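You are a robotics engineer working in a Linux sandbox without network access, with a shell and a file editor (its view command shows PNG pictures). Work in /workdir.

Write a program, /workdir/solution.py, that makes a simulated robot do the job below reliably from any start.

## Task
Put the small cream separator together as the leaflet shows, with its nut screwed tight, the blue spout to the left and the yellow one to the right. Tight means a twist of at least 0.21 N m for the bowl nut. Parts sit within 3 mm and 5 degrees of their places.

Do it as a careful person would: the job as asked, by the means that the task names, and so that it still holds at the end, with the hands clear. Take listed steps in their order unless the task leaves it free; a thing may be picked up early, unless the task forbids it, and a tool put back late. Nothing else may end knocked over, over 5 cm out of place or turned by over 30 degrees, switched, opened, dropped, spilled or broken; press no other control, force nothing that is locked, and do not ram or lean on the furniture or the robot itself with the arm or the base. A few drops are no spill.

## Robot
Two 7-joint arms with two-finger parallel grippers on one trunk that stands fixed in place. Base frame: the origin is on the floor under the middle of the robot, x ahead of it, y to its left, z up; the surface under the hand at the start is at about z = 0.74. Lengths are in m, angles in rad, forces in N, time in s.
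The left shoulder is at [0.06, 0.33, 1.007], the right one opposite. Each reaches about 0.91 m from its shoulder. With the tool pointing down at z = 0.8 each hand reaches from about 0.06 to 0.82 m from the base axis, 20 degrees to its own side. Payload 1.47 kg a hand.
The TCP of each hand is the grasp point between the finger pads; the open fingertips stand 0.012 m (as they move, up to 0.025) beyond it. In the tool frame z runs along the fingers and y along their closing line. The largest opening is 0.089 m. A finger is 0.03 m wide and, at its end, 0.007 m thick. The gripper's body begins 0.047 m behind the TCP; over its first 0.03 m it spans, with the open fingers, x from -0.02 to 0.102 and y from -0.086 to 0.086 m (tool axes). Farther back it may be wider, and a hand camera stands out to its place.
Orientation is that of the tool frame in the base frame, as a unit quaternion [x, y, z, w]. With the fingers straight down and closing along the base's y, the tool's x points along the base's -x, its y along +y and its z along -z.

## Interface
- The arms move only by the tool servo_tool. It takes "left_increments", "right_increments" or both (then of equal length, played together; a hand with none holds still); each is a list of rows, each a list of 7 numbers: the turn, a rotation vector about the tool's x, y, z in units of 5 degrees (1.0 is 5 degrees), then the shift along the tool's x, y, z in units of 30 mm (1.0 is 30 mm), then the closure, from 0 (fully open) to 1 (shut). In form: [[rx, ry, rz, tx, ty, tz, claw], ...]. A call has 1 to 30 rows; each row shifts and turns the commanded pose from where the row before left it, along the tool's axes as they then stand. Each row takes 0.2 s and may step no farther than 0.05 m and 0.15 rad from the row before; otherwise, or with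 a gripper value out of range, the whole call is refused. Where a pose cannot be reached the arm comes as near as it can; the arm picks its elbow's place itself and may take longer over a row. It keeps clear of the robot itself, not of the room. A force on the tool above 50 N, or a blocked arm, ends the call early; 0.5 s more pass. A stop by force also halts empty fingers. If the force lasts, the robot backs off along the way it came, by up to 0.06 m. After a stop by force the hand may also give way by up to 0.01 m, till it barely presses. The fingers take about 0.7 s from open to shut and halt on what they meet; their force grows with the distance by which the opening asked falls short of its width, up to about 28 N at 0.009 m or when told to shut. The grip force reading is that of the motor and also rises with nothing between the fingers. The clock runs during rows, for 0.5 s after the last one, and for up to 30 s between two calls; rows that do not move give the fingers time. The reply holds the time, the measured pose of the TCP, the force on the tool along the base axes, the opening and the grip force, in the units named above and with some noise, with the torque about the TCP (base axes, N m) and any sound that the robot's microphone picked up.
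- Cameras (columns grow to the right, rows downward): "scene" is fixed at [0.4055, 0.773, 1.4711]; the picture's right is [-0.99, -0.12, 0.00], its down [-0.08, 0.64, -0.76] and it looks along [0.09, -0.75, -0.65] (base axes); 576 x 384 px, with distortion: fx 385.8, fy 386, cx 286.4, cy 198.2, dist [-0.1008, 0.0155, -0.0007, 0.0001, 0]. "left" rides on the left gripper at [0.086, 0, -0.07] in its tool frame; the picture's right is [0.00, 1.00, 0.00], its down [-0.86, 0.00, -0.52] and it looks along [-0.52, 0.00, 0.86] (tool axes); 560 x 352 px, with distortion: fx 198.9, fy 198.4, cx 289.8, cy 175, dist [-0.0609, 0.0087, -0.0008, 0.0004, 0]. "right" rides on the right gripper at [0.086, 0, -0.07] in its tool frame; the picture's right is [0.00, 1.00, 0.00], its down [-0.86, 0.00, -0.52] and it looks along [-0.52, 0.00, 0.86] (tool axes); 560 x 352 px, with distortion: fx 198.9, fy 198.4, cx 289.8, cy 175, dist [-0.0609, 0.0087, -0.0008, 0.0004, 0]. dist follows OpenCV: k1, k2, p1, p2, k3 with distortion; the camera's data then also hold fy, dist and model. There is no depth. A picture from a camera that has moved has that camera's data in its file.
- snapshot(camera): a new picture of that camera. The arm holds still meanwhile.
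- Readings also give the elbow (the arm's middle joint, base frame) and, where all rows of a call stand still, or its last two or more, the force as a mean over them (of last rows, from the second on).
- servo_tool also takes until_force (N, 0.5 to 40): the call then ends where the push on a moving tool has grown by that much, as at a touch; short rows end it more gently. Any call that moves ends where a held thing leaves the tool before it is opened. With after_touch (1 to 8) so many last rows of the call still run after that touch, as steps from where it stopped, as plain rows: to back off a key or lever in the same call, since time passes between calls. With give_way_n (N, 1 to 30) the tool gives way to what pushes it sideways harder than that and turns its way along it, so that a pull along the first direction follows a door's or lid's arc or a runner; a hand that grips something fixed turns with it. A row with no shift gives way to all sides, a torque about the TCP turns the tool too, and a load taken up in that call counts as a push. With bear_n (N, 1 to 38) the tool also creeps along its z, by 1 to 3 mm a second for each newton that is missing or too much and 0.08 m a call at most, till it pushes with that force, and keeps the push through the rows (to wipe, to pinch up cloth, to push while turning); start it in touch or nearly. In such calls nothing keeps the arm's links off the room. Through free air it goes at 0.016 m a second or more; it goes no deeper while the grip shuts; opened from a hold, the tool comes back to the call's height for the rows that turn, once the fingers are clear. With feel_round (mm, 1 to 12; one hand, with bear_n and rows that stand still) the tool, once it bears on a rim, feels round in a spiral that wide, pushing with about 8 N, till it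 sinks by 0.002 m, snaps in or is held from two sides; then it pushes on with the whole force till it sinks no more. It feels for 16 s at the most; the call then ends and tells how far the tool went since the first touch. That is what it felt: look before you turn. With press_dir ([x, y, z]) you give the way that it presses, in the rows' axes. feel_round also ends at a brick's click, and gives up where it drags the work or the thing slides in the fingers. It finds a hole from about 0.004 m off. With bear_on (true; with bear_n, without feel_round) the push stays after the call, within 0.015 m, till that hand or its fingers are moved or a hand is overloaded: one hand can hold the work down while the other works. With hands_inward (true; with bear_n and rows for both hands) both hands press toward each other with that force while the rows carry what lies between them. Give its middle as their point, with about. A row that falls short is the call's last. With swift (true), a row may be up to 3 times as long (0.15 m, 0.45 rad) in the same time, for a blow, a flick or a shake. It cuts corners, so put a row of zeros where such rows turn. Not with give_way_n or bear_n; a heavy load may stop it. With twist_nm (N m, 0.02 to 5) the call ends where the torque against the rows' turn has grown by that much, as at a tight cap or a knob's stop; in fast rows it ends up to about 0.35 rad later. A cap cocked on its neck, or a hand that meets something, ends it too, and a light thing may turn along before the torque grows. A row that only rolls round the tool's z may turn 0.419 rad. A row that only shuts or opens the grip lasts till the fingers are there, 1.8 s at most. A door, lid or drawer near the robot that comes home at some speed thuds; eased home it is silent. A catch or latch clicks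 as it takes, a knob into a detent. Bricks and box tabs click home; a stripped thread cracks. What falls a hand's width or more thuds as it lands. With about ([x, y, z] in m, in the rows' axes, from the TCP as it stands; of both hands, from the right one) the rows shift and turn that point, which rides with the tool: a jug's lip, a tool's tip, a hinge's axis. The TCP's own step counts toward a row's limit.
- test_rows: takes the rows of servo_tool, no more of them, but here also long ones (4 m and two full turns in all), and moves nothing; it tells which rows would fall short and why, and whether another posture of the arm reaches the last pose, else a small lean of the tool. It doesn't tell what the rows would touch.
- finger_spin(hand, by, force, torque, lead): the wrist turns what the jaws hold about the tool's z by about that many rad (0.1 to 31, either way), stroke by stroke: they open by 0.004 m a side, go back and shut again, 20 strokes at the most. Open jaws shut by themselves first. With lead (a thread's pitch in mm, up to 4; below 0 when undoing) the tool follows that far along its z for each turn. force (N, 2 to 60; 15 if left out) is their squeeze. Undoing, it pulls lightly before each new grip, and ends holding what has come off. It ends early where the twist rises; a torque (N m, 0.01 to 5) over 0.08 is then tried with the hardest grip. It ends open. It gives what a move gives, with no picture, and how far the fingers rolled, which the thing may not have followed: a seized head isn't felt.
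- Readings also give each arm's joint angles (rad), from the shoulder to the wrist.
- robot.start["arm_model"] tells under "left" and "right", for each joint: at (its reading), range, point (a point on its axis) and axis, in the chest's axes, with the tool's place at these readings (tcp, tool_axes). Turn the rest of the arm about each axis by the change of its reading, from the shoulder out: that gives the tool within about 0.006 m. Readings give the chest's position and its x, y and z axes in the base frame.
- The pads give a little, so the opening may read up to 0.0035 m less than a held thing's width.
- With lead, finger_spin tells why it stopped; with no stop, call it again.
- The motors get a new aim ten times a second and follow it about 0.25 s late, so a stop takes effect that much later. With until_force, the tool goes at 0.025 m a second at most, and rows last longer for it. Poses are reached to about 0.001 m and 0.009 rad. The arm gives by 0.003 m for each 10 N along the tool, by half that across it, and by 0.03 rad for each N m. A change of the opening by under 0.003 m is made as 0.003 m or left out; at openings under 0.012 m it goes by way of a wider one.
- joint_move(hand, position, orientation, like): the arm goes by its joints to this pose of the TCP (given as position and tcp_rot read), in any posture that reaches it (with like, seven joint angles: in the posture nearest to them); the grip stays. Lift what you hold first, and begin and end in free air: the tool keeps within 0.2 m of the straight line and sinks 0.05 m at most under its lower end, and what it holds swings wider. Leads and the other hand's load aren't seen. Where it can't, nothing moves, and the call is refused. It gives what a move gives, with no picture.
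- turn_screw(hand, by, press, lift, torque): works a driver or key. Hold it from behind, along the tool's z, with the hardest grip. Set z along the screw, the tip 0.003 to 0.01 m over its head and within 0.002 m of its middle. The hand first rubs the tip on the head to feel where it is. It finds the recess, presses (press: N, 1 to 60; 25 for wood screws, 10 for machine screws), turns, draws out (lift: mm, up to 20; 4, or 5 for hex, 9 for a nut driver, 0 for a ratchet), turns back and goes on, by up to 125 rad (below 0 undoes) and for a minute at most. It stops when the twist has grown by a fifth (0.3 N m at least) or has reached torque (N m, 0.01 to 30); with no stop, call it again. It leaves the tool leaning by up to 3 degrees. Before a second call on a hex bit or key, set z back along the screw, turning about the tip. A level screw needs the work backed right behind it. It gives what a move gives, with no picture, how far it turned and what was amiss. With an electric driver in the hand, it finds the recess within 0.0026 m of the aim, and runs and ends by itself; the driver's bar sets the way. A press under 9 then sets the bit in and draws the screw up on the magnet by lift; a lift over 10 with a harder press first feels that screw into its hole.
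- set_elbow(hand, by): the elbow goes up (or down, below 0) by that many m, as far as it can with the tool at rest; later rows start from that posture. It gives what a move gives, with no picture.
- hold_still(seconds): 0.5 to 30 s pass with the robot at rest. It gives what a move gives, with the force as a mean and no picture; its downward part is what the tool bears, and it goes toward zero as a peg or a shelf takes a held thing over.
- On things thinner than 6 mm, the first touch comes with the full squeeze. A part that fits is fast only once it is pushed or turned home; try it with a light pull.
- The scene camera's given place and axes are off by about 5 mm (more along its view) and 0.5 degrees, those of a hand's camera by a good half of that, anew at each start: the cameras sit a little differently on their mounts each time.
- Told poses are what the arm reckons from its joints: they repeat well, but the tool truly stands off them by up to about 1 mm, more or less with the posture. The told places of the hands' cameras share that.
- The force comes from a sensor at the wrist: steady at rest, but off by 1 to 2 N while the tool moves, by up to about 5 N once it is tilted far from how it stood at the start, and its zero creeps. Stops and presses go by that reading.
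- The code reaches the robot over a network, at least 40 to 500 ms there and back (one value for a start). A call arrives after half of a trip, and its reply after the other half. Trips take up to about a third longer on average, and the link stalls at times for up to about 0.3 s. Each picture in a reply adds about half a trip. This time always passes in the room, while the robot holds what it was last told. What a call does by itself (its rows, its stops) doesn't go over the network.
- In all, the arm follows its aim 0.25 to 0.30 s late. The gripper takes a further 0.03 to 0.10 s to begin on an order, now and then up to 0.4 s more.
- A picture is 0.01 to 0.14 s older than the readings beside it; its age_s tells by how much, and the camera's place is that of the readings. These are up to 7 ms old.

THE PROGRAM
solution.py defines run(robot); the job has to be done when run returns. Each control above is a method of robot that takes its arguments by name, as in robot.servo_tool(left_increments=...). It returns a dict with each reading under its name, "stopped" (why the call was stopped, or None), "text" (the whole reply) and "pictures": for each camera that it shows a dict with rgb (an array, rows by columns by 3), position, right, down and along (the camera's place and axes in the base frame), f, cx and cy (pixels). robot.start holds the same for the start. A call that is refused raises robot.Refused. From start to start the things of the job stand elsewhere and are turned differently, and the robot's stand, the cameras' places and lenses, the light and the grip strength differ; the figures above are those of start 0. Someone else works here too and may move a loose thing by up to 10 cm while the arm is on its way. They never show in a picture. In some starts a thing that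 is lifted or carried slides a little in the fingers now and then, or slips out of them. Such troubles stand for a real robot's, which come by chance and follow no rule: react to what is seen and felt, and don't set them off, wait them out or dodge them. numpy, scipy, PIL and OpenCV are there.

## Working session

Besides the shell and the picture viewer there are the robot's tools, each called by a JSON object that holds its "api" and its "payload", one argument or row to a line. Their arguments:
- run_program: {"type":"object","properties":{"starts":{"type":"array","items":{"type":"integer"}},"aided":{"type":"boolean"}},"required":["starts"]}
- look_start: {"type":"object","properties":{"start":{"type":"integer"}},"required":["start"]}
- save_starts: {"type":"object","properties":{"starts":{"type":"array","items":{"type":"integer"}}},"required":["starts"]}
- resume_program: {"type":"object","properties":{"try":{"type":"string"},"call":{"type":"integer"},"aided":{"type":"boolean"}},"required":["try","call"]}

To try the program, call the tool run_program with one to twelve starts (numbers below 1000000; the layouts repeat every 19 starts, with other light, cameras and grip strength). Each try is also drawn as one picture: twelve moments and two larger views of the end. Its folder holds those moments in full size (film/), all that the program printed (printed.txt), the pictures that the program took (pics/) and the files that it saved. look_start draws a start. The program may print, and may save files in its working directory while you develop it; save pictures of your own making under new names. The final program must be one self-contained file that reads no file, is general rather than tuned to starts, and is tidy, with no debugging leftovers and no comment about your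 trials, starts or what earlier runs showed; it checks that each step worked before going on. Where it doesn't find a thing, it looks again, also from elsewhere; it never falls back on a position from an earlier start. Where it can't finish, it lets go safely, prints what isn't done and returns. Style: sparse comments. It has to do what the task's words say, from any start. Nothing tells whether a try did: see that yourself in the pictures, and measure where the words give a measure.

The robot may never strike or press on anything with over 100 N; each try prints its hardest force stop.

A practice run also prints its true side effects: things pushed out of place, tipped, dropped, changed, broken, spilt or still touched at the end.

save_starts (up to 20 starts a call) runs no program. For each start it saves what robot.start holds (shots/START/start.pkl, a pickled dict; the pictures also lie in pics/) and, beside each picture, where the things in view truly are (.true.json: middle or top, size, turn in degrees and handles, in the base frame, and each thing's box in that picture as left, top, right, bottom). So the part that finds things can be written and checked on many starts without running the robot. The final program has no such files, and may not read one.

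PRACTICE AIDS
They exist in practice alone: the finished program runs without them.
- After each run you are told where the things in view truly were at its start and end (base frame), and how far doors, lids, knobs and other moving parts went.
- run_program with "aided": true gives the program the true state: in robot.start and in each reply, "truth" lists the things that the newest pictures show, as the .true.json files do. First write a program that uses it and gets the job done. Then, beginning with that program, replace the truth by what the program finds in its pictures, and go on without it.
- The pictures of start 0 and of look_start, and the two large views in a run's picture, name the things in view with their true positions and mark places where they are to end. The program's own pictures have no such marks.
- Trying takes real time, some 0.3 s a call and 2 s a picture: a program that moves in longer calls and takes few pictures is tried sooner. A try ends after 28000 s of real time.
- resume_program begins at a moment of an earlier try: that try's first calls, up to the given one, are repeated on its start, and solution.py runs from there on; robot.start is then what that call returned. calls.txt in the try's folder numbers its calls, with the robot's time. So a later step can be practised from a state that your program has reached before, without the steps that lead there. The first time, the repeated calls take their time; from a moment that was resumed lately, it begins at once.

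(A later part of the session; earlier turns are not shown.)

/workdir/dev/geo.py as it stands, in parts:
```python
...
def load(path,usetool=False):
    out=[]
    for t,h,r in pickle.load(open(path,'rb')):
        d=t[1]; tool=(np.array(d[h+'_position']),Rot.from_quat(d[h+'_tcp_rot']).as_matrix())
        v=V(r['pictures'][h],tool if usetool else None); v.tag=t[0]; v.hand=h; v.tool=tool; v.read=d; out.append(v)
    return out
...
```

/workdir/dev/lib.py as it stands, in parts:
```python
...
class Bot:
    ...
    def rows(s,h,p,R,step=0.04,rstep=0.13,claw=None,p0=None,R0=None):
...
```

```bash
cd /workdir; cat > dev/showlog.py <<'E'
import sys,pickle,glob,numpy as np
np.set_printoptions(precision=4,suppress=True,linewidth=200)
d=glob.glob('/workdir/runs/'+sys.argv[1])[0]; st,L=pickle.load(open(d+'/log.pkl','rb')); h=sys.argv[2]
for i in range(int(sys.argv[3]),min(len(L),int(sys.argv[4]))+1):
    n,k,r=L[i-1]; rows=k.get(h+'_increments')
    ks={a:b for a,b in k.items() if 'incr' not in a}
    ex=[l[:260] for l in r.get('text','').split('\n') if not l.startswith(('left_','right_','chest','clock','left joints','right joints'))] if n!='snapshot' else ''
    print(i,n[:5],ks,'' if not rows else (len(rows),(np.sum(rows,0)[3:6]*30).round(1).tolist(),round(rows[-1][6],2)),r.get(h+'_position',''),r.get(h+'_force',''),r.get(h+'_grip_width',''),r.get('clock',''),[e if 'changed by as' not in e else 'TOUCH' for e in ex])
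E
python dev/showlog.py 015_start0 left 42 135 | cut -c1-250
```

```text
42 snaps {'camera': 'right'}      []
43 servo {}  [0.3296, 0.4593, 1.0797] [-0.3, -0.1, -0.5] 0.0027 104.6 []
44 servo {}  [0.3295, 0.4594, 1.0797] [-0.4, -0.1, 0.4] 0.0027 110.1 []
45 servo {} (18, [227.5, 398.0, 239.8], 0.6) [0.3837, -0.0111, 0.8393] [-0.5, -0.1, 0.2] 0.0361 114.8 []
46 hold_ {'seconds': 0.5}  [0.3835, -0.0103, 0.8394] [-0.3, -0.3, 0.0] 0.0361 116.1 []
47 snaps {'camera': 'left'}      []
48 servo {} (1, [0.5, 0.4, 0.0], 0.6) [0.3837, -0.0113, 0.8394] [-0.3, -0.2, -0.2] 0.0361 117.8 []
49 servo {'until_force': 4} (16, [0.0, 0.0, 47.0], 0.6) [0.3837, -0.0116, 0.7926] [-0.1, -0.3, 0.1] 0.0361 121.8 []
50 servo {'until_force': 3} (3, [0.0, 0.0, 4.0], 0.6) [0.3839, -0.0116, 0.7894] [-0.3, -0.3, -0.1] 0.0361 123.5 []
51 servo {} (1, [0.0, 0.0, 0.0], 1.0) [0.3841, -0.0115, 0.7884] [-0.1, -0.4, 0.1] 0.0198 125.0 []
52 servo {} (8, [-0.0, -0.0, -75.0], 1.0) [0.3834, -0.011, 0.8636] [-0.4, -0.4, -0.1] 0.0198 127.4 []
53 servo {} (3, [-0.0, -0.0, -103.2], 1.0) [0.3833, -0.0115, 0.967] [-0.3, -0.2, -0.4] 0.0198 129.0 []
54 servo {} (6, [48.3, -151.1, -0.1], 1.0) [0.5307, 0.0492, 0.967] [-0.2, 0.0, -0.3] 0.0198 131.0 []
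55 hold_ {'seconds': 0.5}  [0.5303, 0.049, 0.9671] [-0.1, -0.1, -0.5] 0.0198 132.4 []
56 snaps {'camera': 'left'}      []
57 servo {} (1, [0.1, 0.5, 0.2], 1.0) [0.5295, 0.0482, 0.9665] [-0.2, -0.5, -0.2] 0.0198 134.3 []
58 servo {} (3, [-0.1, -1.1, 0.0], 1.0) [0.5304, 0.0493, 0.9669] [0.2, -0.2, 0.1] 0.0198 135.8 []
59 servo {'until_force': 4} (27, [-1.1, 0.1, 80.0], 1.0) [0.5308, 0.0489, 0.8974] [0.0, -0.2, -0.3] 0.0198 141.6 ['TOUCH']
60 servo {} (7, [0.7, -0.2, -69.8], 1.0) [0.5316, 0.0491, 0.968] [0.0, -0.3, -0.3] 0.0198 143.9 []
61 hold_ {'seconds': 0.5}  [0.5313, 0.0493, 0.967] [-0.4, -0.2, -0.3] 0.0198 145.2 []
62 snaps {'camera': 'left'}      []
63 servo {} (1, [-0.8, 0.4, 0.2], 1.0) [0.5301, 0.0493, 0.9669] [-0.5, -0.1, -0.4] 0.0198 147.0 []
64 servo {'until_force': 4} (27, [-1.1, 0.1, 80.0], 1.0) [0.5307, 0.0488, 0.8862] [-1.4, 2.7, 1.0] 0.0198 153.3 []
65 servo {'until_force': 3} (7, [-0.1, 0.0, 9.0], 1.0) [0.5308, 0.0488, 0.8805] [-0.6, 1.5, 0.1] 0.0198 155.4 ['TOUCH']
66 servo {} (1, [0.0, 0.0, 0.0], 0.7) [0.532, 0.0481, 0.8804] [-0.4, -0.5, 0.0] 0.0262 156.8 []
67 servo {} (5, [1.3, 0.0, -70.5], 0.7) [0.5318, 0.0481, 0.951] [-0.3, 0.0, -0.1] 0.0262 158.7 []
68 hold_ {'seconds': 0.5}  [0.5317, 0.0478, 0.9509] [-0.1, -0.1, 0.0] 0.0262 160.1 []
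69 snaps {'camera': 'left'}      []
70 servo {} (1, [0.1, 0.0, -5.0], 0.23) [0.5318, 0.048, 0.9564] [-0.4, -0.4, -0.3] 0.0684 162.3 []
71 servo {} (10, [-108.5, -114.9, 117.7], 0.23) [0.5032, 0.2057, 0.8368] [0.0, -0.1, 0.1] 0.0684 166.0 []
72 hold_ {'seconds': 0.5}  [0.5033, 0.2058, 0.8368] [0.0, -0.1, -0.1] 0.0684 167.3 []
73 snaps {'camera': 'left'}      []
74 servo {} (1, [0.1, -0.4, 0.0], 0.23) [0.5032, 0.2068, 0.837] [0.1, 0.2, 0.1] 0.0684 170.0 []
75 servo {'until_force': 4} (16, [0.0, -0.0, 45.5], 0.23) [0.5036, 0.2064, 0.7923] [-0.2, -0.8, 0.0] 0.0684 174.1 []
76 servo {'until_force': 3} (3, [0.0, -0.0, 4.0], 0.23) [0.5032, 0.2065, 0.7887] [0.1, -0.5, 0.1] 0.0684 175.5 []
77 servo {} (1, [0.0, 0.0, 0.0], 1.0) [0.5033, 0.2065, 0.7888] [-0.5, -0.5, 2.6] 0.0547 177.3 []
78 servo {} (6, [-0.0, 0.0, -49.5], 1.0) [0.5029, 0.2072, 0.838] [0.1, -0.1, -0.3] 0.0547 179.4 []
79 servo {} (3, [-0.0, 0.0, -102.2], 1.0) [0.5031, 0.2075, 0.94] [-0.2, -0.2, 0.0] 0.0547 180.9 []
80 servo {} (6, [55.2, 150.8, -0.2], 1.0) [0.5313, 0.0482, 0.9395] [-0.1, -0.5, 0.1] 0.0547 183.0 []
81 hold_ {'seconds': 0.5}  [0.5313, 0.0486, 0.9397] [0.0, -0.5, 0.2] 0.0547 184.3 []
82 snaps {'camera': 'left'}      []
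83 servo {} (1, [1.3, 0.9, -1.7], 1.0) [0.5331, 0.0476, 0.9425] [-0.1, 0.0, -0.1] 0.0547 186.1 []
84 servo {'until_force': 4} (10, [-0.8, 1.1, 48.0], 1.0) [0.5325, 0.0479, 0.894] [-0.1, -0.5, 0.2] 0.0547 189.0 []
85 servo {} (3, [-0.6, -0.6, 0.0], 1.0) [0.5325, 0.0482, 0.8941] [-0.2, -0.1, -0.3] 0.0547 190.4 []
86 servo {} (3, [-0.5, -0.3, -0.0], 1.0) [0.5318, 0.0487, 0.8941] [0.0, -0.3, 0.1] 0.0547 191.9 []
87 servo {'until_force': 4} (8, [-0.4, 0.5, 22.9], 1.0) [0.5321, 0.0486, 0.8706] [0.0, -0.2, 0.3] 0.0547 194.4 []
88 servo {'until_force': 3} (7, [-0.2, 0.2, 9.0], 1.0) [0.5319, 0.0488, 0.8611] [-0.1, -0.3, 0.0] 0.0547 196.6 []
89 servo {} (1, [0.0, 0.0, 0.0], 0.33) [0.532, 0.0489, 0.8612] [-0.1, -0.2, 0.1] 0.06 197.9 []
90 servo {} (7, [1.5, -2.0, -90.0], 0.33) [0.5316, 0.0491, 0.9521] [-0.2, 0.0, -0.4] 0.06 200.2 []
91 hold_ {'seconds': 0.5}  [0.5316, 0.0488, 0.9519] [-0.2, 0.0, -0.2] 0.06 201.5 []
92 snaps {'camera': 'left'}      []
93 servo {} (1, [0.1, -0.1, -5.0], 0.23) [0.5315, 0.049, 0.9572] [0.1, 0.2, -0.2] 0.0688 203.2 []
94 servo {} (11, [24.1, -240.4, 122.2], 0.23) [0.5975, 0.2813, 0.8378] [-0.1, -0.5, 0.1] 0.0688 206.4 []
95 hold_ {'seconds': 0.5}  [0.5974, 0.2812, 0.838] [-0.3, -0.3, 0.2] 0.0688 207.7 []
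96 snaps {'camera': 'left'}      []
97 servo {} (1, [0.2, -0.0, -0.0], 0.23) [0.5974, 0.2813, 0.838] [-0.2, -0.3, 0.2] 0.0688 209.6 []
98 servo {'until_force': 4} (16, [-0.0, 0.0, 45.5], 0.23) [0.5974, 0.2813, 0.7933] [-0.1, 0.1, 0.2] 0.0688 213.6 []
99 servo {'until_force': 3} (3, [-0.0, 0.0, 4.0], 0.23) [0.5973, 0.281, 0.7901] [-0.1, -0.3, 0.1] 0.0688 215.1 []
100 servo {} (1, [0.0, 0.0, 0.0], 1.0) [0.5971, 0.281, 0.79] [-0.1, -0.2, 0.0] 0.0547 217.1 []
101 servo {} (6, [0.0, -0.0, -49.5], 1.0) [0.5969, 0.281, 0.8396] [0.2, -0.4, 0.5] 0.0547 219.2 []
102 servo {} (3, [0.0, -0.0, -103.6], 1.0) [0.5971, 0.2809, 0.9427] [-0.3, -0.4, -0.1] 0.0547 220.6 []
103 servo {} (8, [-24.3, 240.5, -0.4], 1.0) [0.5311, 0.0478, 0.9424] [0.3, -0.4, 0.1] 0.0547 223.1 []
104 hold_ {'seconds': 0.5}  [0.5312, 0.0482, 0.9425] [0.1, -0.3, 0.3] 0.0547 224.4 []
105 snaps {'camera': 'left'}      []
106 servo {} (1, [0.7, 0.4, -1.2], 1.0) [0.531, 0.0471, 0.9439] [-0.4, 0.3, 0.6] 0.0547 226.2 []
107 servo {'until_force': 4} (10, [-1.8, 0.3, 48.0], 1.0) [0.5317, 0.0476, 0.8955] [-0.3, 0.0, -0.4] 0.0547 229.1 []
108 servo {} (3, [-0.4, -1.6, -0.0], 1.0) [0.5317, 0.0501, 0.8954] [-0.1, -0.1, -0.4] 0.0547 230.6 []
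109 servo {} (3, [0.1, 0.9, -0.0], 1.0) [0.532, 0.0484, 0.8958] [0.5, -0.5, 0.0] 0.0547 232.0 []
110 servo {} (3, [-0.5, -0.7, -0.0], 1.0) [0.5318, 0.0496, 0.8955] [0.3, -0.4, -0.1] 0.0547 233.5 []
111 servo {'until_force': 4} (8, [-0.9, 0.1, 23.8], 1.0) [0.5315, 0.0496, 0.8714] [0.3, -0.1, -0.1] 0.0547 235.9 []
112 servo {'until_force': 3} (7, [-0.3, 0.0, 9.0], 1.0) [0.5314, 0.05, 0.8628] [0.0, -0.3, 0.3] 0.0547 238.2 []
113 servo {} (1, [0.0, 0.0, 0.0], 0.33) [0.5313, 0.05, 0.8629] [0.3, -0.4, 0.5] 0.06 239.5 []
114 servo {} (7, [3.3, -0.5, -89.9], 0.33) [0.5317, 0.0494, 0.953] [0.0, -0.8, 1.0] 0.06 241.7 []
115 hold_ {'seconds': 0.5}  [0.5318, 0.0496, 0.9525] [0.0, -0.7, 0.6] 0.06 243.0 []
116 snaps {'camera': 'left'}      []
117 servo {} (1, [0.2, -0.0, -5.0], 0.23) [0.532, 0.0497, 0.9576] [0.2, -0.3, -0.1] 0.0688 245.3 []
118 servo {} (11, [-42.8, -237.8, 118.6], 0.23) [0.5129, 0.2918, 0.8388] [0.2, -0.4, 0.1] 0.0688 248.5 []
119 hold_ {'seconds': 0.5}  [0.513, 0.2917, 0.8388] [0.0, -0.5, 0.0] 0.0688 249.9 []
120 snaps {'camera': 'left'}      []
121 servo {} (1, [0.2, -0.3, -0.0], 0.23) [0.513, 0.2917, 0.8388] [0.0, -0.4, -0.1] 0.0688 251.7 []
122 servo {'until_force': 4} (16, [-0.0, -0.0, 45.5], 0.23) [0.5131, 0.2913, 0.7937] [0.1, -0.2, 0.0] 0.0688 255.8 []
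123 servo {'until_force': 3} (3, [-0.0, -0.0, 4.0], 0.23) [0.513, 0.2915, 0.7902] [0.0, -0.2, 0.0] 0.0688 257.2 []
124 servo {} (1, [0.0, 0.0, 0.0], 1.0) [0.5142, 0.2897, 0.7952] [-6.0, -3.6, 15.6] 0.0498 259.2 []
125 servo {} (1, [0.0, 0.0, 0.0], 0.23) [0.514, 0.2879, 0.7986] [-0.1, -0.3, 0.2] 0.0684 261.8 []
126 servo {} (5, [0.0, 0.0, -168.5], 0.23) [0.5126, 0.2917, 0.9579] [-0.3, -0.5, 0.0] 0.0684 263.7 []
127 servo {} (8, [93.8, -74.6, 119.0], 0.23) [0.6066, 0.3665, 0.8391] [0.1, -0.4, 0.3] 0.0684 266.1 []
128 hold_ {'seconds': 0.5}  [0.6065, 0.366, 0.8396] [0.1, -0.1, 0.0] 0.0684 267.5 []
129 snaps {'camera': 'left'}      []
130 servo {} (1, [0.4, -0.1, -0.0], 0.23) [0.6074, 0.3664, 0.8392] [0.1, 0.0, 0.3] 0.0684 269.3 []
131 servo {'until_force': 4} (16, [-0.0, -0.0, 45.5], 0.23) [0.6074, 0.3663, 0.7945] [0.1, 0.0, 0.6] 0.0684 273.4 []
132 servo {'until_force': 3} (3, [-0.0, -0.0, 4.0], 0.23) [0.6076, 0.3662, 0.7906] [-0.1, -0.3, 0.3] 0.0684 274.8 []
133 servo {} (1, [0.0, 0.0, 0.0], 1.0) [0.6108, 0.3678, 0.8043] [-2.4, 0.0, 20.3] 0.0327 276.9 []
134 servo {} (1, [0.0, 0.0, 0.0], 0.23) [0.6126, 0.368, 0.8094] [0.1, 0.0, 0.1] 0.0684 279.8 []
135 servo {} (5, [0.0, 0.0, -168.5], 0.23) [0.6069, 0.3654, 0.9591] [0.0, -0.9, -0.5] 0.0684 281.6 []
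```

```bash
cd /workdir && ls && ls src dev runs | head -100 && wc -l src/*.py && cat build.sh && cat src/a.py
```

```text
__pycache__
build.sh
dev
pics
runs
shots
solution.py
src
start0
v
dev:
e1.py
e2.py
e3.py
e4.py
e5.py
e6.py
e7.py
e8.py
geo.py
lib.py
lib2.py
m1.py
m2.py
m3.py
m4.py
mount_left.npy
mount_right.npy
plantest.py
sep.json
showlog.py
t.py
xy_left.pkl
xy_right.pkl

runs:
002_start2
003_start0
004_start0
006_start0
007_start0
008_start0
009_start0
010_start0
011_start0
012_start0
013_start1
013_start2
013_start3
013_start4
013_start5
013_start6
013_start7
013_start8
013_start9
014_start10
014_start11
014_start12
014_start13
014_start14
014_start15
014_start16
014_start17
014_start18
015_start0

src:
a.py
b.py
c.py
d.py
e.py
z.py
  162 src/a.py
  249 src/b.py
  135 src/c.py
  152 src/d.py
  371 src/e.py
   39 src/z.py
 1108 total
#!/bin/bash
cd /workdir
if [ "$1" = final ]; then cat src/[a-e].py | grep -v '# DEV$' > solution.py; else cat src/[a-e].py src/z.py > solution.py; fi
python -m py_compile solution.py && wc -l solution.py
"""Assemble the small cream separator: find, pick, seat and check each part in the leaflet's order."""
from dataclasses import dataclass, replace

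import cv2
import numpy as np
from scipy.optimize import least_squares
from scipy.spatial.transform import Rotation

MM = 0.001
TABLE = 0.74
UP = np.array([0.0, 0.0, 1.0])
PEG_SEAT = 0.0275
FULL_OPENING = 0.0889
CAMERA_PLACE = np.array([0.0862, 0.0, -0.0698])
CAMERA_AXES = Rotation.from_matrix(np.array([[0, 1, 0], [-0.8557, 0, -0.5174], [-0.5174, 0, 0.8557]]).T).as_matrix()
WOOD = np.array([135.0, 108.0, 82.0])


def turn(vector):
    return Rotation.from_rotvec(vector).as_matrix()


def wrap(angle):
    return (angle + np.pi) % (2 * np.pi) - np.pi


def heading(angle):
    return np.stack([np.cos(angle), np.sin(angle), 0 * angle], -1)


def norm(vectors):
    return np.linalg.norm(vectors, axis=-1)


class Shape:
    """A body of revolution, given in mm as (radius, height over its foot).

    rings: the circles it is spotted by; edges: further circles for fitting; face: circles that show its colour.
    """

    def __init__(self, colour, outline, rings, face, edges=()):
        self.colour, self.spread = np.array(COLOURS[colour])
        self.outline, self.rings, self.face = np.array(outline) * MM, np.array(rings) * MM, np.array(face) * MM
        self.edges = np.array([*rings, *edges]) * MM
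        self.radius, self.height = self.outline.max(0)


# Mean and spread of log(R/G), log(B/G) and log brightness, all taken against the table's wood.
COLOURS = {
    'wood': [(0, 0, 0), (0.05, 0.07, 0.35)],
    'red': [(0.65, 0.12, -0.6), (0.25, 0.15, 0.6)],
    'grey': [(-0.14, 0.15, -0.66), (0.08, 0.09, 0.3)],
    'steel': [(-0.16, 0.18, 0.4), (0.08, 0.09, 0.55)],
    'copper': [(0.3, -0.3, -0.1), (0.14, 0.17, 0.6)],
    'brass': [(0.03, -0.45, 0.1), (0.12, 0.25, 0.7)],
    'blue': [(-0.65, 0.68, -0.4), (0.32, 0.24, 0.7)],
    'yellow': [(0.06, -1.0, -0.1), (0.13, 0.5, 0.7)],
    'white': [(-0.15, 0.15, 0.7), (0.07, 0.08, 0.3)],
    'green': [(-0.64, -0.27, 0.0), (0.2, 0.16, 0.5)],
}
SPOUT = dict(outline=[(26.8, 23), (43, 0), (45, 0), (45, 5.5), (49, 5.5), (49, 28), (46, 28), (45, 7), (26.8, 24.8)],
             rings=[(49, 28), (46, 28), (26.8, 24.8)], face=[(31, 21), (38, 15), (47, 28)], edges=[(49, 5.5)])
SHAPES = {
    'separator': Shape('red', [(0, 166), (5, 166), (5, 92), (34, 92), (34, 98), (37, 98), (37, 85), (45.5, 85),
                               (45.5, 122), (49.5, 122), (49.5, 80), (30, 60), (30, 0)],
                       rings=[(49.5, 122), (45.5, 122), (37, 98)], face=[(47.5, 122), (45.5, 116)], edges=[(5, 166)]),
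    'carrier': Shape('grey', [(6, 0), (27.7, 0), (27.7, 2), (15.2, 16), (9.6, 16), (9.6, 43), (8.4, 46), (6, 46)],
                     rings=[(27.7, 1)], face=[(12, 16), (18, 13), (23, 7)], edges=[(15.2, 16), (8.4, 46), (6, 46)]),
    'disc': Shape('steel', [(27.7, 0), (27.7, 2.4), (15, 16.6), (10.3, 16.6), (10.3, 14), (13, 14)],
                  rings=[(27.7, 1), (15, 16.6), (10.3, 16.6)], face=[(13, 16.6), (18, 13), (23, 7)]),
    'necked disc': Shape('copper', [(27.7, 0), (27.7, 2.4), (15, 16.6), (13.8, 16.6), (13.8, 31), (10.3, 31), (10.3, 14)],
                         rings=[(27.7, 1), (13.8, 31), (10.3, 31)], face=[(12, 31), (18, 13), (23, 7)]),
    'hood': Shape('steel', [(33, 0), (33, 32), (19.2, 48), (19.2, 62), (6.2, 62), (6.2, 48), (16, 48), (31, 30)],
                  rings=[(19.2, 62), (6.2, 62), (33, 32)], face=[(10, 62), (15, 62), (26, 40)],
                  edges=[(33, 0), (19.2, 48)]),
    'nut': Shape('brass', [(6, 0), (14.8, 0), (14.8, 13), (6, 13)],
                 rings=[(14.8, 13), (6, 13)], face=[(9, 13), (12, 13)], edges=[(14.8, 0)]),
    'blue spout': Shape('blue', **SPOUT),
    'yellow spout': Shape('yellow', **SPOUT),
    'chamber': Shape('white', [(45, 0), (45, 6), (49, 6), (49, 8.3), (25.5, 18), (25.5, 44), (24, 46), (22.8, 46),
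                               (22.8, 18), (0, 18)], rings=[(49, 7), (25, 46)], face=[(32, 15), (38, 13), (44, 10)]),
    'float': Shape('green', [(0, 0), (21, 0), (21, 8), (6.4, 8), (6.4, 26), (0, 26)],
                   rings=[(21, 8)], face=[(3, 26), (11, 8), (17, 8)], edges=[(21, 0), (6.4, 26)]),
    'tank': Shape('steel', [(0, 0), (29, 0), (29, 10), (52, 12), (65, 40), (65, 64), (62, 64), (62, 40), (50, 15), (0, 13)],
                  rings=[(64.5, 64)], face=[(20, 14), (35, 14), (50, 20)]),
}


@dataclass(eq=False)
class Thing:
    """A part with the place of its foot's middle, and its axes: z up, x along a spout's tube."""
    name: str
    foot: np.ndarray
    axes: np.ndarray

    @property
    def shape(self):
        return SHAPES[self.name]

    @property
    def bearing(self):
        return np.arctan2(self.axes[1, 0], self.axes[0, 0])

    @property
    def height(self):
        return self.foot[2] - TABLE

    @property
    def lean(self):
        return np.arccos(np.clip(self.axes[2, 2], -1, 1))

    def points(self, local):
        return self.foot + local @ self.axes.T

    def moved(self, change):
        return replace(self, foot=self.foot + change[:3], axes=turn(change[3:]) @ self.axes)

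    def seen_from(self, place, axes):
        return replace(self, foot=(self.foot - place) @ axes, axes=axes.T @ self.axes)

    def carried_by(self, place, axes):
        return replace(self, foot=place + axes @ self.foot, axes=axes @ self.axes)

    def hides(self, points, eye):
        """Which lines from the points to the eye cut one of the cones that make up the body."""
        start = (points - self.foot) @ self.axes
        ray = (eye - points) @ self.axes
        length = norm(ray)
        ray = ray / length[:, None]
        (r0, z0), (r1, z1) = self.shape.outline.T[:, :, None], np.roll(self.shape.outline, -1, 0).T[:, :, None]
        rise = np.where(abs(z1 - z0) < 1e-5, 1e-5, z1 - z0)
        slope = (r1 - r0) / rise
        u, v = r0 + slope * (start[:, 2] - z0), slope * ray[:, 2]
        a = (ray[:, :2] ** 2).sum(1) - v * v
        b = (start[:, :2] * ray[:, :2]).sum(1) - u * v
        square = b * b - a * ((start[:, :2] ** 2).sum(1) - u * u)
        t = (np.array([-1, 1])[:, None, None] * np.sqrt(np.maximum(square, 0)) - b) / (a + 1e-15)
        along = (start[:, 2] + t * ray[:, 2] - z0) / rise
        return ((square > 0) & (along >= 0) & (along <= 1) & (t > 3 * MM) & (t < length)).any((0, 1))


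def upright(name, x, y, height=0.0, bearing=0.0):
    return Thing(name, np.array([x, y, TABLE + height]), turn(bearing * UP))


def fingertip(opening):
    """How far the fingertips stand beyond the TCP."""
    return np.interp(opening, [0, 0.018, 0.036, 0.058, 0.075, 0.089], [0.0247, 0.0253, 0.0246, 0.0216, 0.0172, 0.0123])


def hand_boxes(opening):
    """The fingers, their links and the body as (low, high) corners in the tool frame."""
    y, z = opening / 2, fingertip(opening)
    side = np.array([[[-0.0155, y, z - 0.018], [0.0155, y + 0.007, z]],
                     [[-0.0155, y, z - 0.041], [0.0155, y + 0.012, z - 0.018]],
                     [[-0.0155, y, z - 0.054], [0.0155, y + 0.019, z - 0.041]],
                     [[-0.018, 0.8 * y, -0.06], [0.018, y + 0.028, z - 0.054]],
                     [[-0.018, 0.5 * y, -0.08], [0.018, y + 0.042, z - 0.063]]])
    body = np.array([[[-0.038, -0.06, -0.16], [0.038, 0.06, -0.050]]])
    return np.concatenate([side, np.sort(side * [1, -1, 1], axis=1), body])
```

```bash
cd /workdir && cat src/b.py
```

```text
# ---------------------------------------------------------------- seeing

def tones(rgb):
    log = np.log(np.maximum(rgb, 0) / WOOD.astype(np.float32) + 0.03)
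    return np.stack([log[..., 0] - log[..., 1], log[..., 2] - log[..., 1], log.mean(-1)], -1)


def likeness(tone, colour, spread):
    return np.exp(-0.5 * (((tone - colour) / spread) ** 2).sum(-1) / 1.5).astype(np.float32)


def edge_field(image):
    """Per pixel, the doubled angle of the colour gradient, as a vector whose length saturates at 1."""
    gx, gy = cv2.Sobel(image, cv2.CV_32F, 1, 0) / 8, cv2.Sobel(image, cv2.CV_32F, 0, 1) / 8
    xx, yy, xy = (gx * gx).sum(-1), (gy * gy).sum(-1), (gx * gy).sum(-1)
    return np.dstack([xx - yy, 2 * xy]) / (xx + yy + 60)[..., None]


def circles(rings, count):
    """Points on the (radius, height) circles, and the tangents there."""
    angle = np.linspace(0, 2 * np.pi, count, endpoint=False)
    points = rings[:, :1, None] * heading(angle) + rings[:, 1:, None] * UP
    return points.reshape(-1, 3), np.tile(heading(angle + np.pi / 2), (len(rings), 1))


class View:
    """One picture of a hand camera, with the tool's pose when it was taken."""

    def __init__(self, picture, place, axes, opening, mount):
        self.lens, self.tool, self.opening = picture, (place, axes), opening
        self.image = cv2.GaussianBlur(picture['rgb'].astype(np.float32), (0, 0), 0.6)
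        self.size = np.array(self.image.shape[1::-1])
        self.set_mount(mount)
        self.balance()
        self.tone, self.field = tones(self.image), edge_field(self.image)

    def set_mount(self, mount):
        place, axes = self.tool
        self.place = place + axes @ (CAMERA_PLACE + CAMERA_AXES @ mount[:3])
        self.axes = axes @ CAMERA_AXES @ turn(mount[3:])

    def balance(self):
        """Scale the colours so that the table's wood looks the same in every picture."""
        points = np.mgrid[0.4:0.76:0.012, -0.5:0.55:0.012, TABLE:1].reshape(3, -1).T
        points = points[self.visible(points, [])]
        if len(points) > 50:
            rgb = self.sample(self.project(points))
            wooden = likeness(tones(rgb), 0, np.array([0.08, 0.1, 0.5])) > 0.4
            if wooden.sum() > 50:
                self.image *= (WOOD / np.median(rgb[wooden], 0)).astype(np.float32)

    def project(self, points):
        seen = (points - self.place) @ self.axes
        depth = np.maximum(seen[..., 2], 0.01)
        x, y = np.clip(seen[..., 0] / depth, -2, 2), np.clip(seen[..., 1] / depth, -2, 2)
        k1, k2, p1, p2, k3 = self.lens['dist']
        r2 = x * x + y * y
        scale = 1 + r2 * (k1 + r2 * (k2 + r2 * k3))
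        return np.stack([self.lens['f'] * (x * scale + 2 * p1 * x * y + p2 * (r2 + 2 * x * x)) + self.lens['cx'],
                         self.lens['fy'] * (y * scale + p1 * (r2 + 2 * y * y) + 2 * p2 * x * y) + self.lens['cy']], -1)

    def sample(self, pixels, image=None, smooth=cv2.INTER_LINEAR):
        image = self.image if image is None else image
        if not pixels.size:
            return np.zeros(pixels.shape[:-1] + image.shape[2:], np.float32)
        grid = pixels.reshape(-1, pixels.shape[-2], 2).astype(np.float32)
        values = cv2.remap(image, grid, None, smooth, borderMode=cv2.BORDER_REPLICATE)
        return values.reshape(pixels.shape[:-1] + image.shape[2:])

    def visible(self, points, things, margin=MM):
        """Which points are in the picture and hidden neither by the hand nor by the things."""
        pixels = self.project(points)
        seen = ((pixels > 3) & (pixels < self.size - 4)).all(-1)
        place, axes = self.tool
        eye = (self.place - place) @ axes
        rate = 1 / ((points - place) @ axes - eye + 1e-12)
        for low, high in hand_boxes(self.opening):
            a, b = (low - margin - eye) * rate, (high + margin - eye) * rate
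            enter, leave = np.minimum(a, b).max(-1), np.maximum(a, b).min(-1)
            seen &= (enter > leave) | (enter > 1) | (leave < 0)
        for thing in things:
            seen[seen] = ~thing.hides(points[seen], self.place)
        return seen

    def contour(self, thing, others, count=48):
        """The thing's circles as far as they are in sight, in its own frame."""
        points, tangents = circles(thing.shape.edges, count)
        seen = self.visible(thing.points(points), [thing, *others])
        return points[seen], tangents[seen]

    def across(self, thing, points, tangents):
        """Pixels of the thing's points, and the unit normals of its contour there."""
        pixels = self.project(thing.points(points))
        step = self.project(thing.points(points + 1e-4 * tangents)) - pixels
        return pixels, step[:, ::-1] * [1, -1] / (norm(step)[:, None] + 1e-12)

    def edge_match(self, thing, points, tangents):
        pixels, normal = self.across(thing, points, tangents)
        nx, ny = normal.T
        return (self.sample(pixels, self.field) * np.c_[nx * nx - ny * ny, 2 * nx * ny]).sum(-1)

    def colour_match(self, shape, points):
        return likeness(self.sample(self.project(points), self.tone), shape.colour, shape.spread)

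    def nearest_edges(self, pixels, normal, reach):
        """The edge that lies nearest along each normal, and whether there is one."""
        offsets = np.arange(-reach - 1, reach + 1.01, 0.5)
        line = pixels[:, None] + offsets[:, None] * normal[:, None]
        profile = sum(self.sample(line + k * normal[:, None, ::-1] * [1, -1], smooth=cv2.INTER_CUBIC) for k in (-1, 0, 1))
        slope = norm(profile[:, 2:] - profile[:, :-2]) / 3
        before, here, after = slope[:, :-2], slope[:, 1:-1], slope[:, 2:]
        merit = (here >= before) * (here > after) * (here > 4) * np.sqrt(here) * np.exp(-(offsets[2:-2] / reach) ** 2)
        best = np.arange(len(pixels)), merit.argmax(1)
        fraction = 0.25 * (before - after)[best] / ((before - 2 * here + after)[best] - 1e-9)
        return pixels + (offsets[2:-2][best[1]] + np.clip(fraction, -0.5, 0.5))[:, None] * normal, merit[best] > 0

    def spot(self, name, height, centre, half, count):
        """The likeliest places of an upright part near centre, found by sliding its circles over level planes."""
        shape, step = SHAPES[name], 1.5 * MM
        size = int((half + shape.radius) / step)
        grid = np.dstack([*np.mgrid[-size:size + 1, -size:size + 1][::-1] * step, np.zeros((2 * size + 1,) * 2)])
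        grid += [*centre[:2], TABLE + height]
        span = int(shape.radius / step) + 2
        dy, dx = np.mgrid[-span:span + 1, -span:span + 1]
        double, distance = 2 * np.arctan2(dy, dx), np.hypot(dx, dy)

        def slide(plane, radius, weight=1):
            ring = np.exp(-(distance - radius / step) ** 2)
            return cv2.filter2D(plane, -1, (ring * weight / ring.sum()).astype(np.float32))

        edges, colour = 0, 0
        for radius, z in shape.rings:
            field = edge_field(self.sample(self.project(grid + z * UP)))
            edges += slide(field[..., 0], radius, np.cos(double)) + slide(field[..., 1], radius, np.sin(double))
        for radius, z in shape.face:
            colour += slide(self.colour_match(shape, grid + z * UP), radius)
        score = edges / len(shape.rings) * (0.25 + colour / len(shape.face))
        peaks = np.argwhere((score == cv2.dilate(score, np.ones((15, 15)))) & (score > 0.08))
        peaks = peaks[np.argsort(-score[tuple(peaks.T)])[:count]]
        return [upright(name, *grid[i, j, :2], height) for i, j in peaks]


def rate(thing, views, others=()):
    """How well the pictures show the thing there: near 0 for nothing, towards 1 for a clear sight."""
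    edges, colours = [], []
    face = thing.points(circles(thing.shape.face, 24)[0])
    for view in views:
        edges.append(view.edge_match(thing, *view.contour(thing, others)))
        colours.append(view.colour_match(thing.shape, face[view.visible(face, [thing, *others])]))
    edges, colours = np.concatenate(edges), np.concatenate(colours)
    return edges.sum() / (len(edges) + 12) * (0.2 + 0.8 * colours.sum() / (len(colours) + 6))


def fit(things, freedom, views, others=(), mount=None, reaches=(3, 2, 1.5)):
    """Move the things till their circles lie on the pictures' edges.

    freedom holds, for each thing, the directions (six numbers: shift and turn) in which it may move, each as long
    as is plausible. A given mount of the camera is corrected along with them, in place.
    """
    freedom = [np.reshape(f, (-1, 6)) for f in freedom] + [np.diag([4 * MM] * 3 + [0.007] * 3)[:0 if mount is None else 6]]
    splits = np.cumsum([len(f) for f in freedom])

    def posed(values):
        *changes, correction = [v @ f for v, f in zip(np.split(values, splits), freedom)]
        if mount is not None:
            mount[:] = correction
            for view in views:
                view.set_mount(mount)
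        return [thing.moved(change) for thing, change in zip(things, changes)]

    def misfit(values):
        now = posed(values)
        return np.concatenate([values] + [((view.project(now[k].points(points)) - target) * normal).sum(1) / 0.5
                                          for view, k, points, target, normal in pairs])

    values = np.r_[np.zeros(splits[-2]), [] if mount is None else mount / freedom[-1].diagonal()]
    for reach in reaches:
        now, pairs = posed(values), []
        for view in views:
            for k, thing in enumerate(now):
                points, tangents = view.contour(thing, [*now[:k], *now[k + 1:], *others])
                if len(points):
                    pixels, normal = view.across(thing, points, tangents)
                    target, found = view.nearest_edges(pixels, normal, reach)
                    pairs.append((view, k, points[found], target[found], normal[found]))
        values = least_squares(misfit, values, loss='cauchy', f_scale=max(0.7, reach / 3), max_nfev=12).x
    return posed(values)


def shifts(x, y, z):
    return np.diag([x, y, z, 0, 0, 0])[:3] * MM


def aim_tube(spout, views, others, span=np.pi):
    """The spout turned so that its x lies along the tube, or unchanged where no tube is in sight."""
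    angles = np.arange(-span, span, 0.01)
    tube = (np.linspace(58, 92, 8)[:, None, None] * heading(angles) + 15 * UP) * MM
    points = spout.points(tube.reshape(-1, 3))
    coloured = seen = 0
    for view in views:
        visible = view.visible(points, [spout, *others])
        coloured += (visible * (view.colour_match(spout.shape, points) > 0.25)).reshape(8, -1).sum(0)
        seen += visible.reshape(8, -1).sum(0)
    share = coloured / (seen + 1)
    near = abs(wrap(angles[:, None] - angles)) < 0.2
    window = near[np.argmax(near @ share)]
    if share[window].max() < 0.5 or seen[window].min() < 3:
        return spout
    direction = (share[window] ** 2) @ heading(angles[window])
    return replace(spout, axes=spout.axes @ turn(np.arctan2(direction[1], direction[0]) * UP))


def sharpen(thing, views, others):
    """The upright thing's best place close by."""
    thing = fit([thing], [shifts(4, 4, 0)], views, others)[0]
    return aim_tube(thing, views, others) if 'spout' in thing.name else thing


def overlaps(thing, others):
    return any(norm(thing.foot[:2] - other.foot[:2]) < 0.8 * (thing.shape.radius + other.shape.radius) for other in others)


def candidates(name, views, others, centre=None, half=0.27):
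    """Sightings of an upright part as (rating, thing), around centre or else under each camera."""
    found = []
    for view in views:
        for height in (PEG_SEAT, 0) if 'disc' in name else (0,):
            for thing in view.spot(name, height, view.place if centre is None else centre, half, 7 if name == 'disc' else 3):
                if not overlaps(thing, others) and all(norm(thing.foot - known.foot) > 4 * MM for known in found):
                    found.append(thing)
    found = [fit([thing], [shifts(4, 4, 0)], views, others)[0] for thing in found if rate(thing, views, others) > 0.08]
    return sorted(((rate(thing, views, others), thing) for thing in found), key=lambda pair: -pair[0])


def calibrate(separator, views, mount):
    """Correct the camera's mount so that all views agree on the separator, and return where that stands."""
    rows, places = [], []
    for view in views:
        for thing in view.spot('separator', 0, separator.foot, 0.04, 1):
            thing = fit([thing], [shifts(5, 5, 5)], [view], reaches=(5, 3, 2))[0]
            if rate(thing, [view]) > 0.25 and norm((thing.foot - view.place)[:2]) < 0.2:
                rows.append(np.c_[np.eye(3)[:, :2], -view.axes])
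                places.append(thing.foot - TABLE * UP)
    if len(rows) < 3:
        return None
    x, y, *shift = np.linalg.lstsq(np.vstack(rows), np.concatenate(places), rcond=None)[0]
    mount[:3] += shift
    return fit([upright('separator', x, y)], [shifts(9, 9, 0)], views, mount=mount, reaches=(5, 3, 2, 1.5, 1.5))[0]
```

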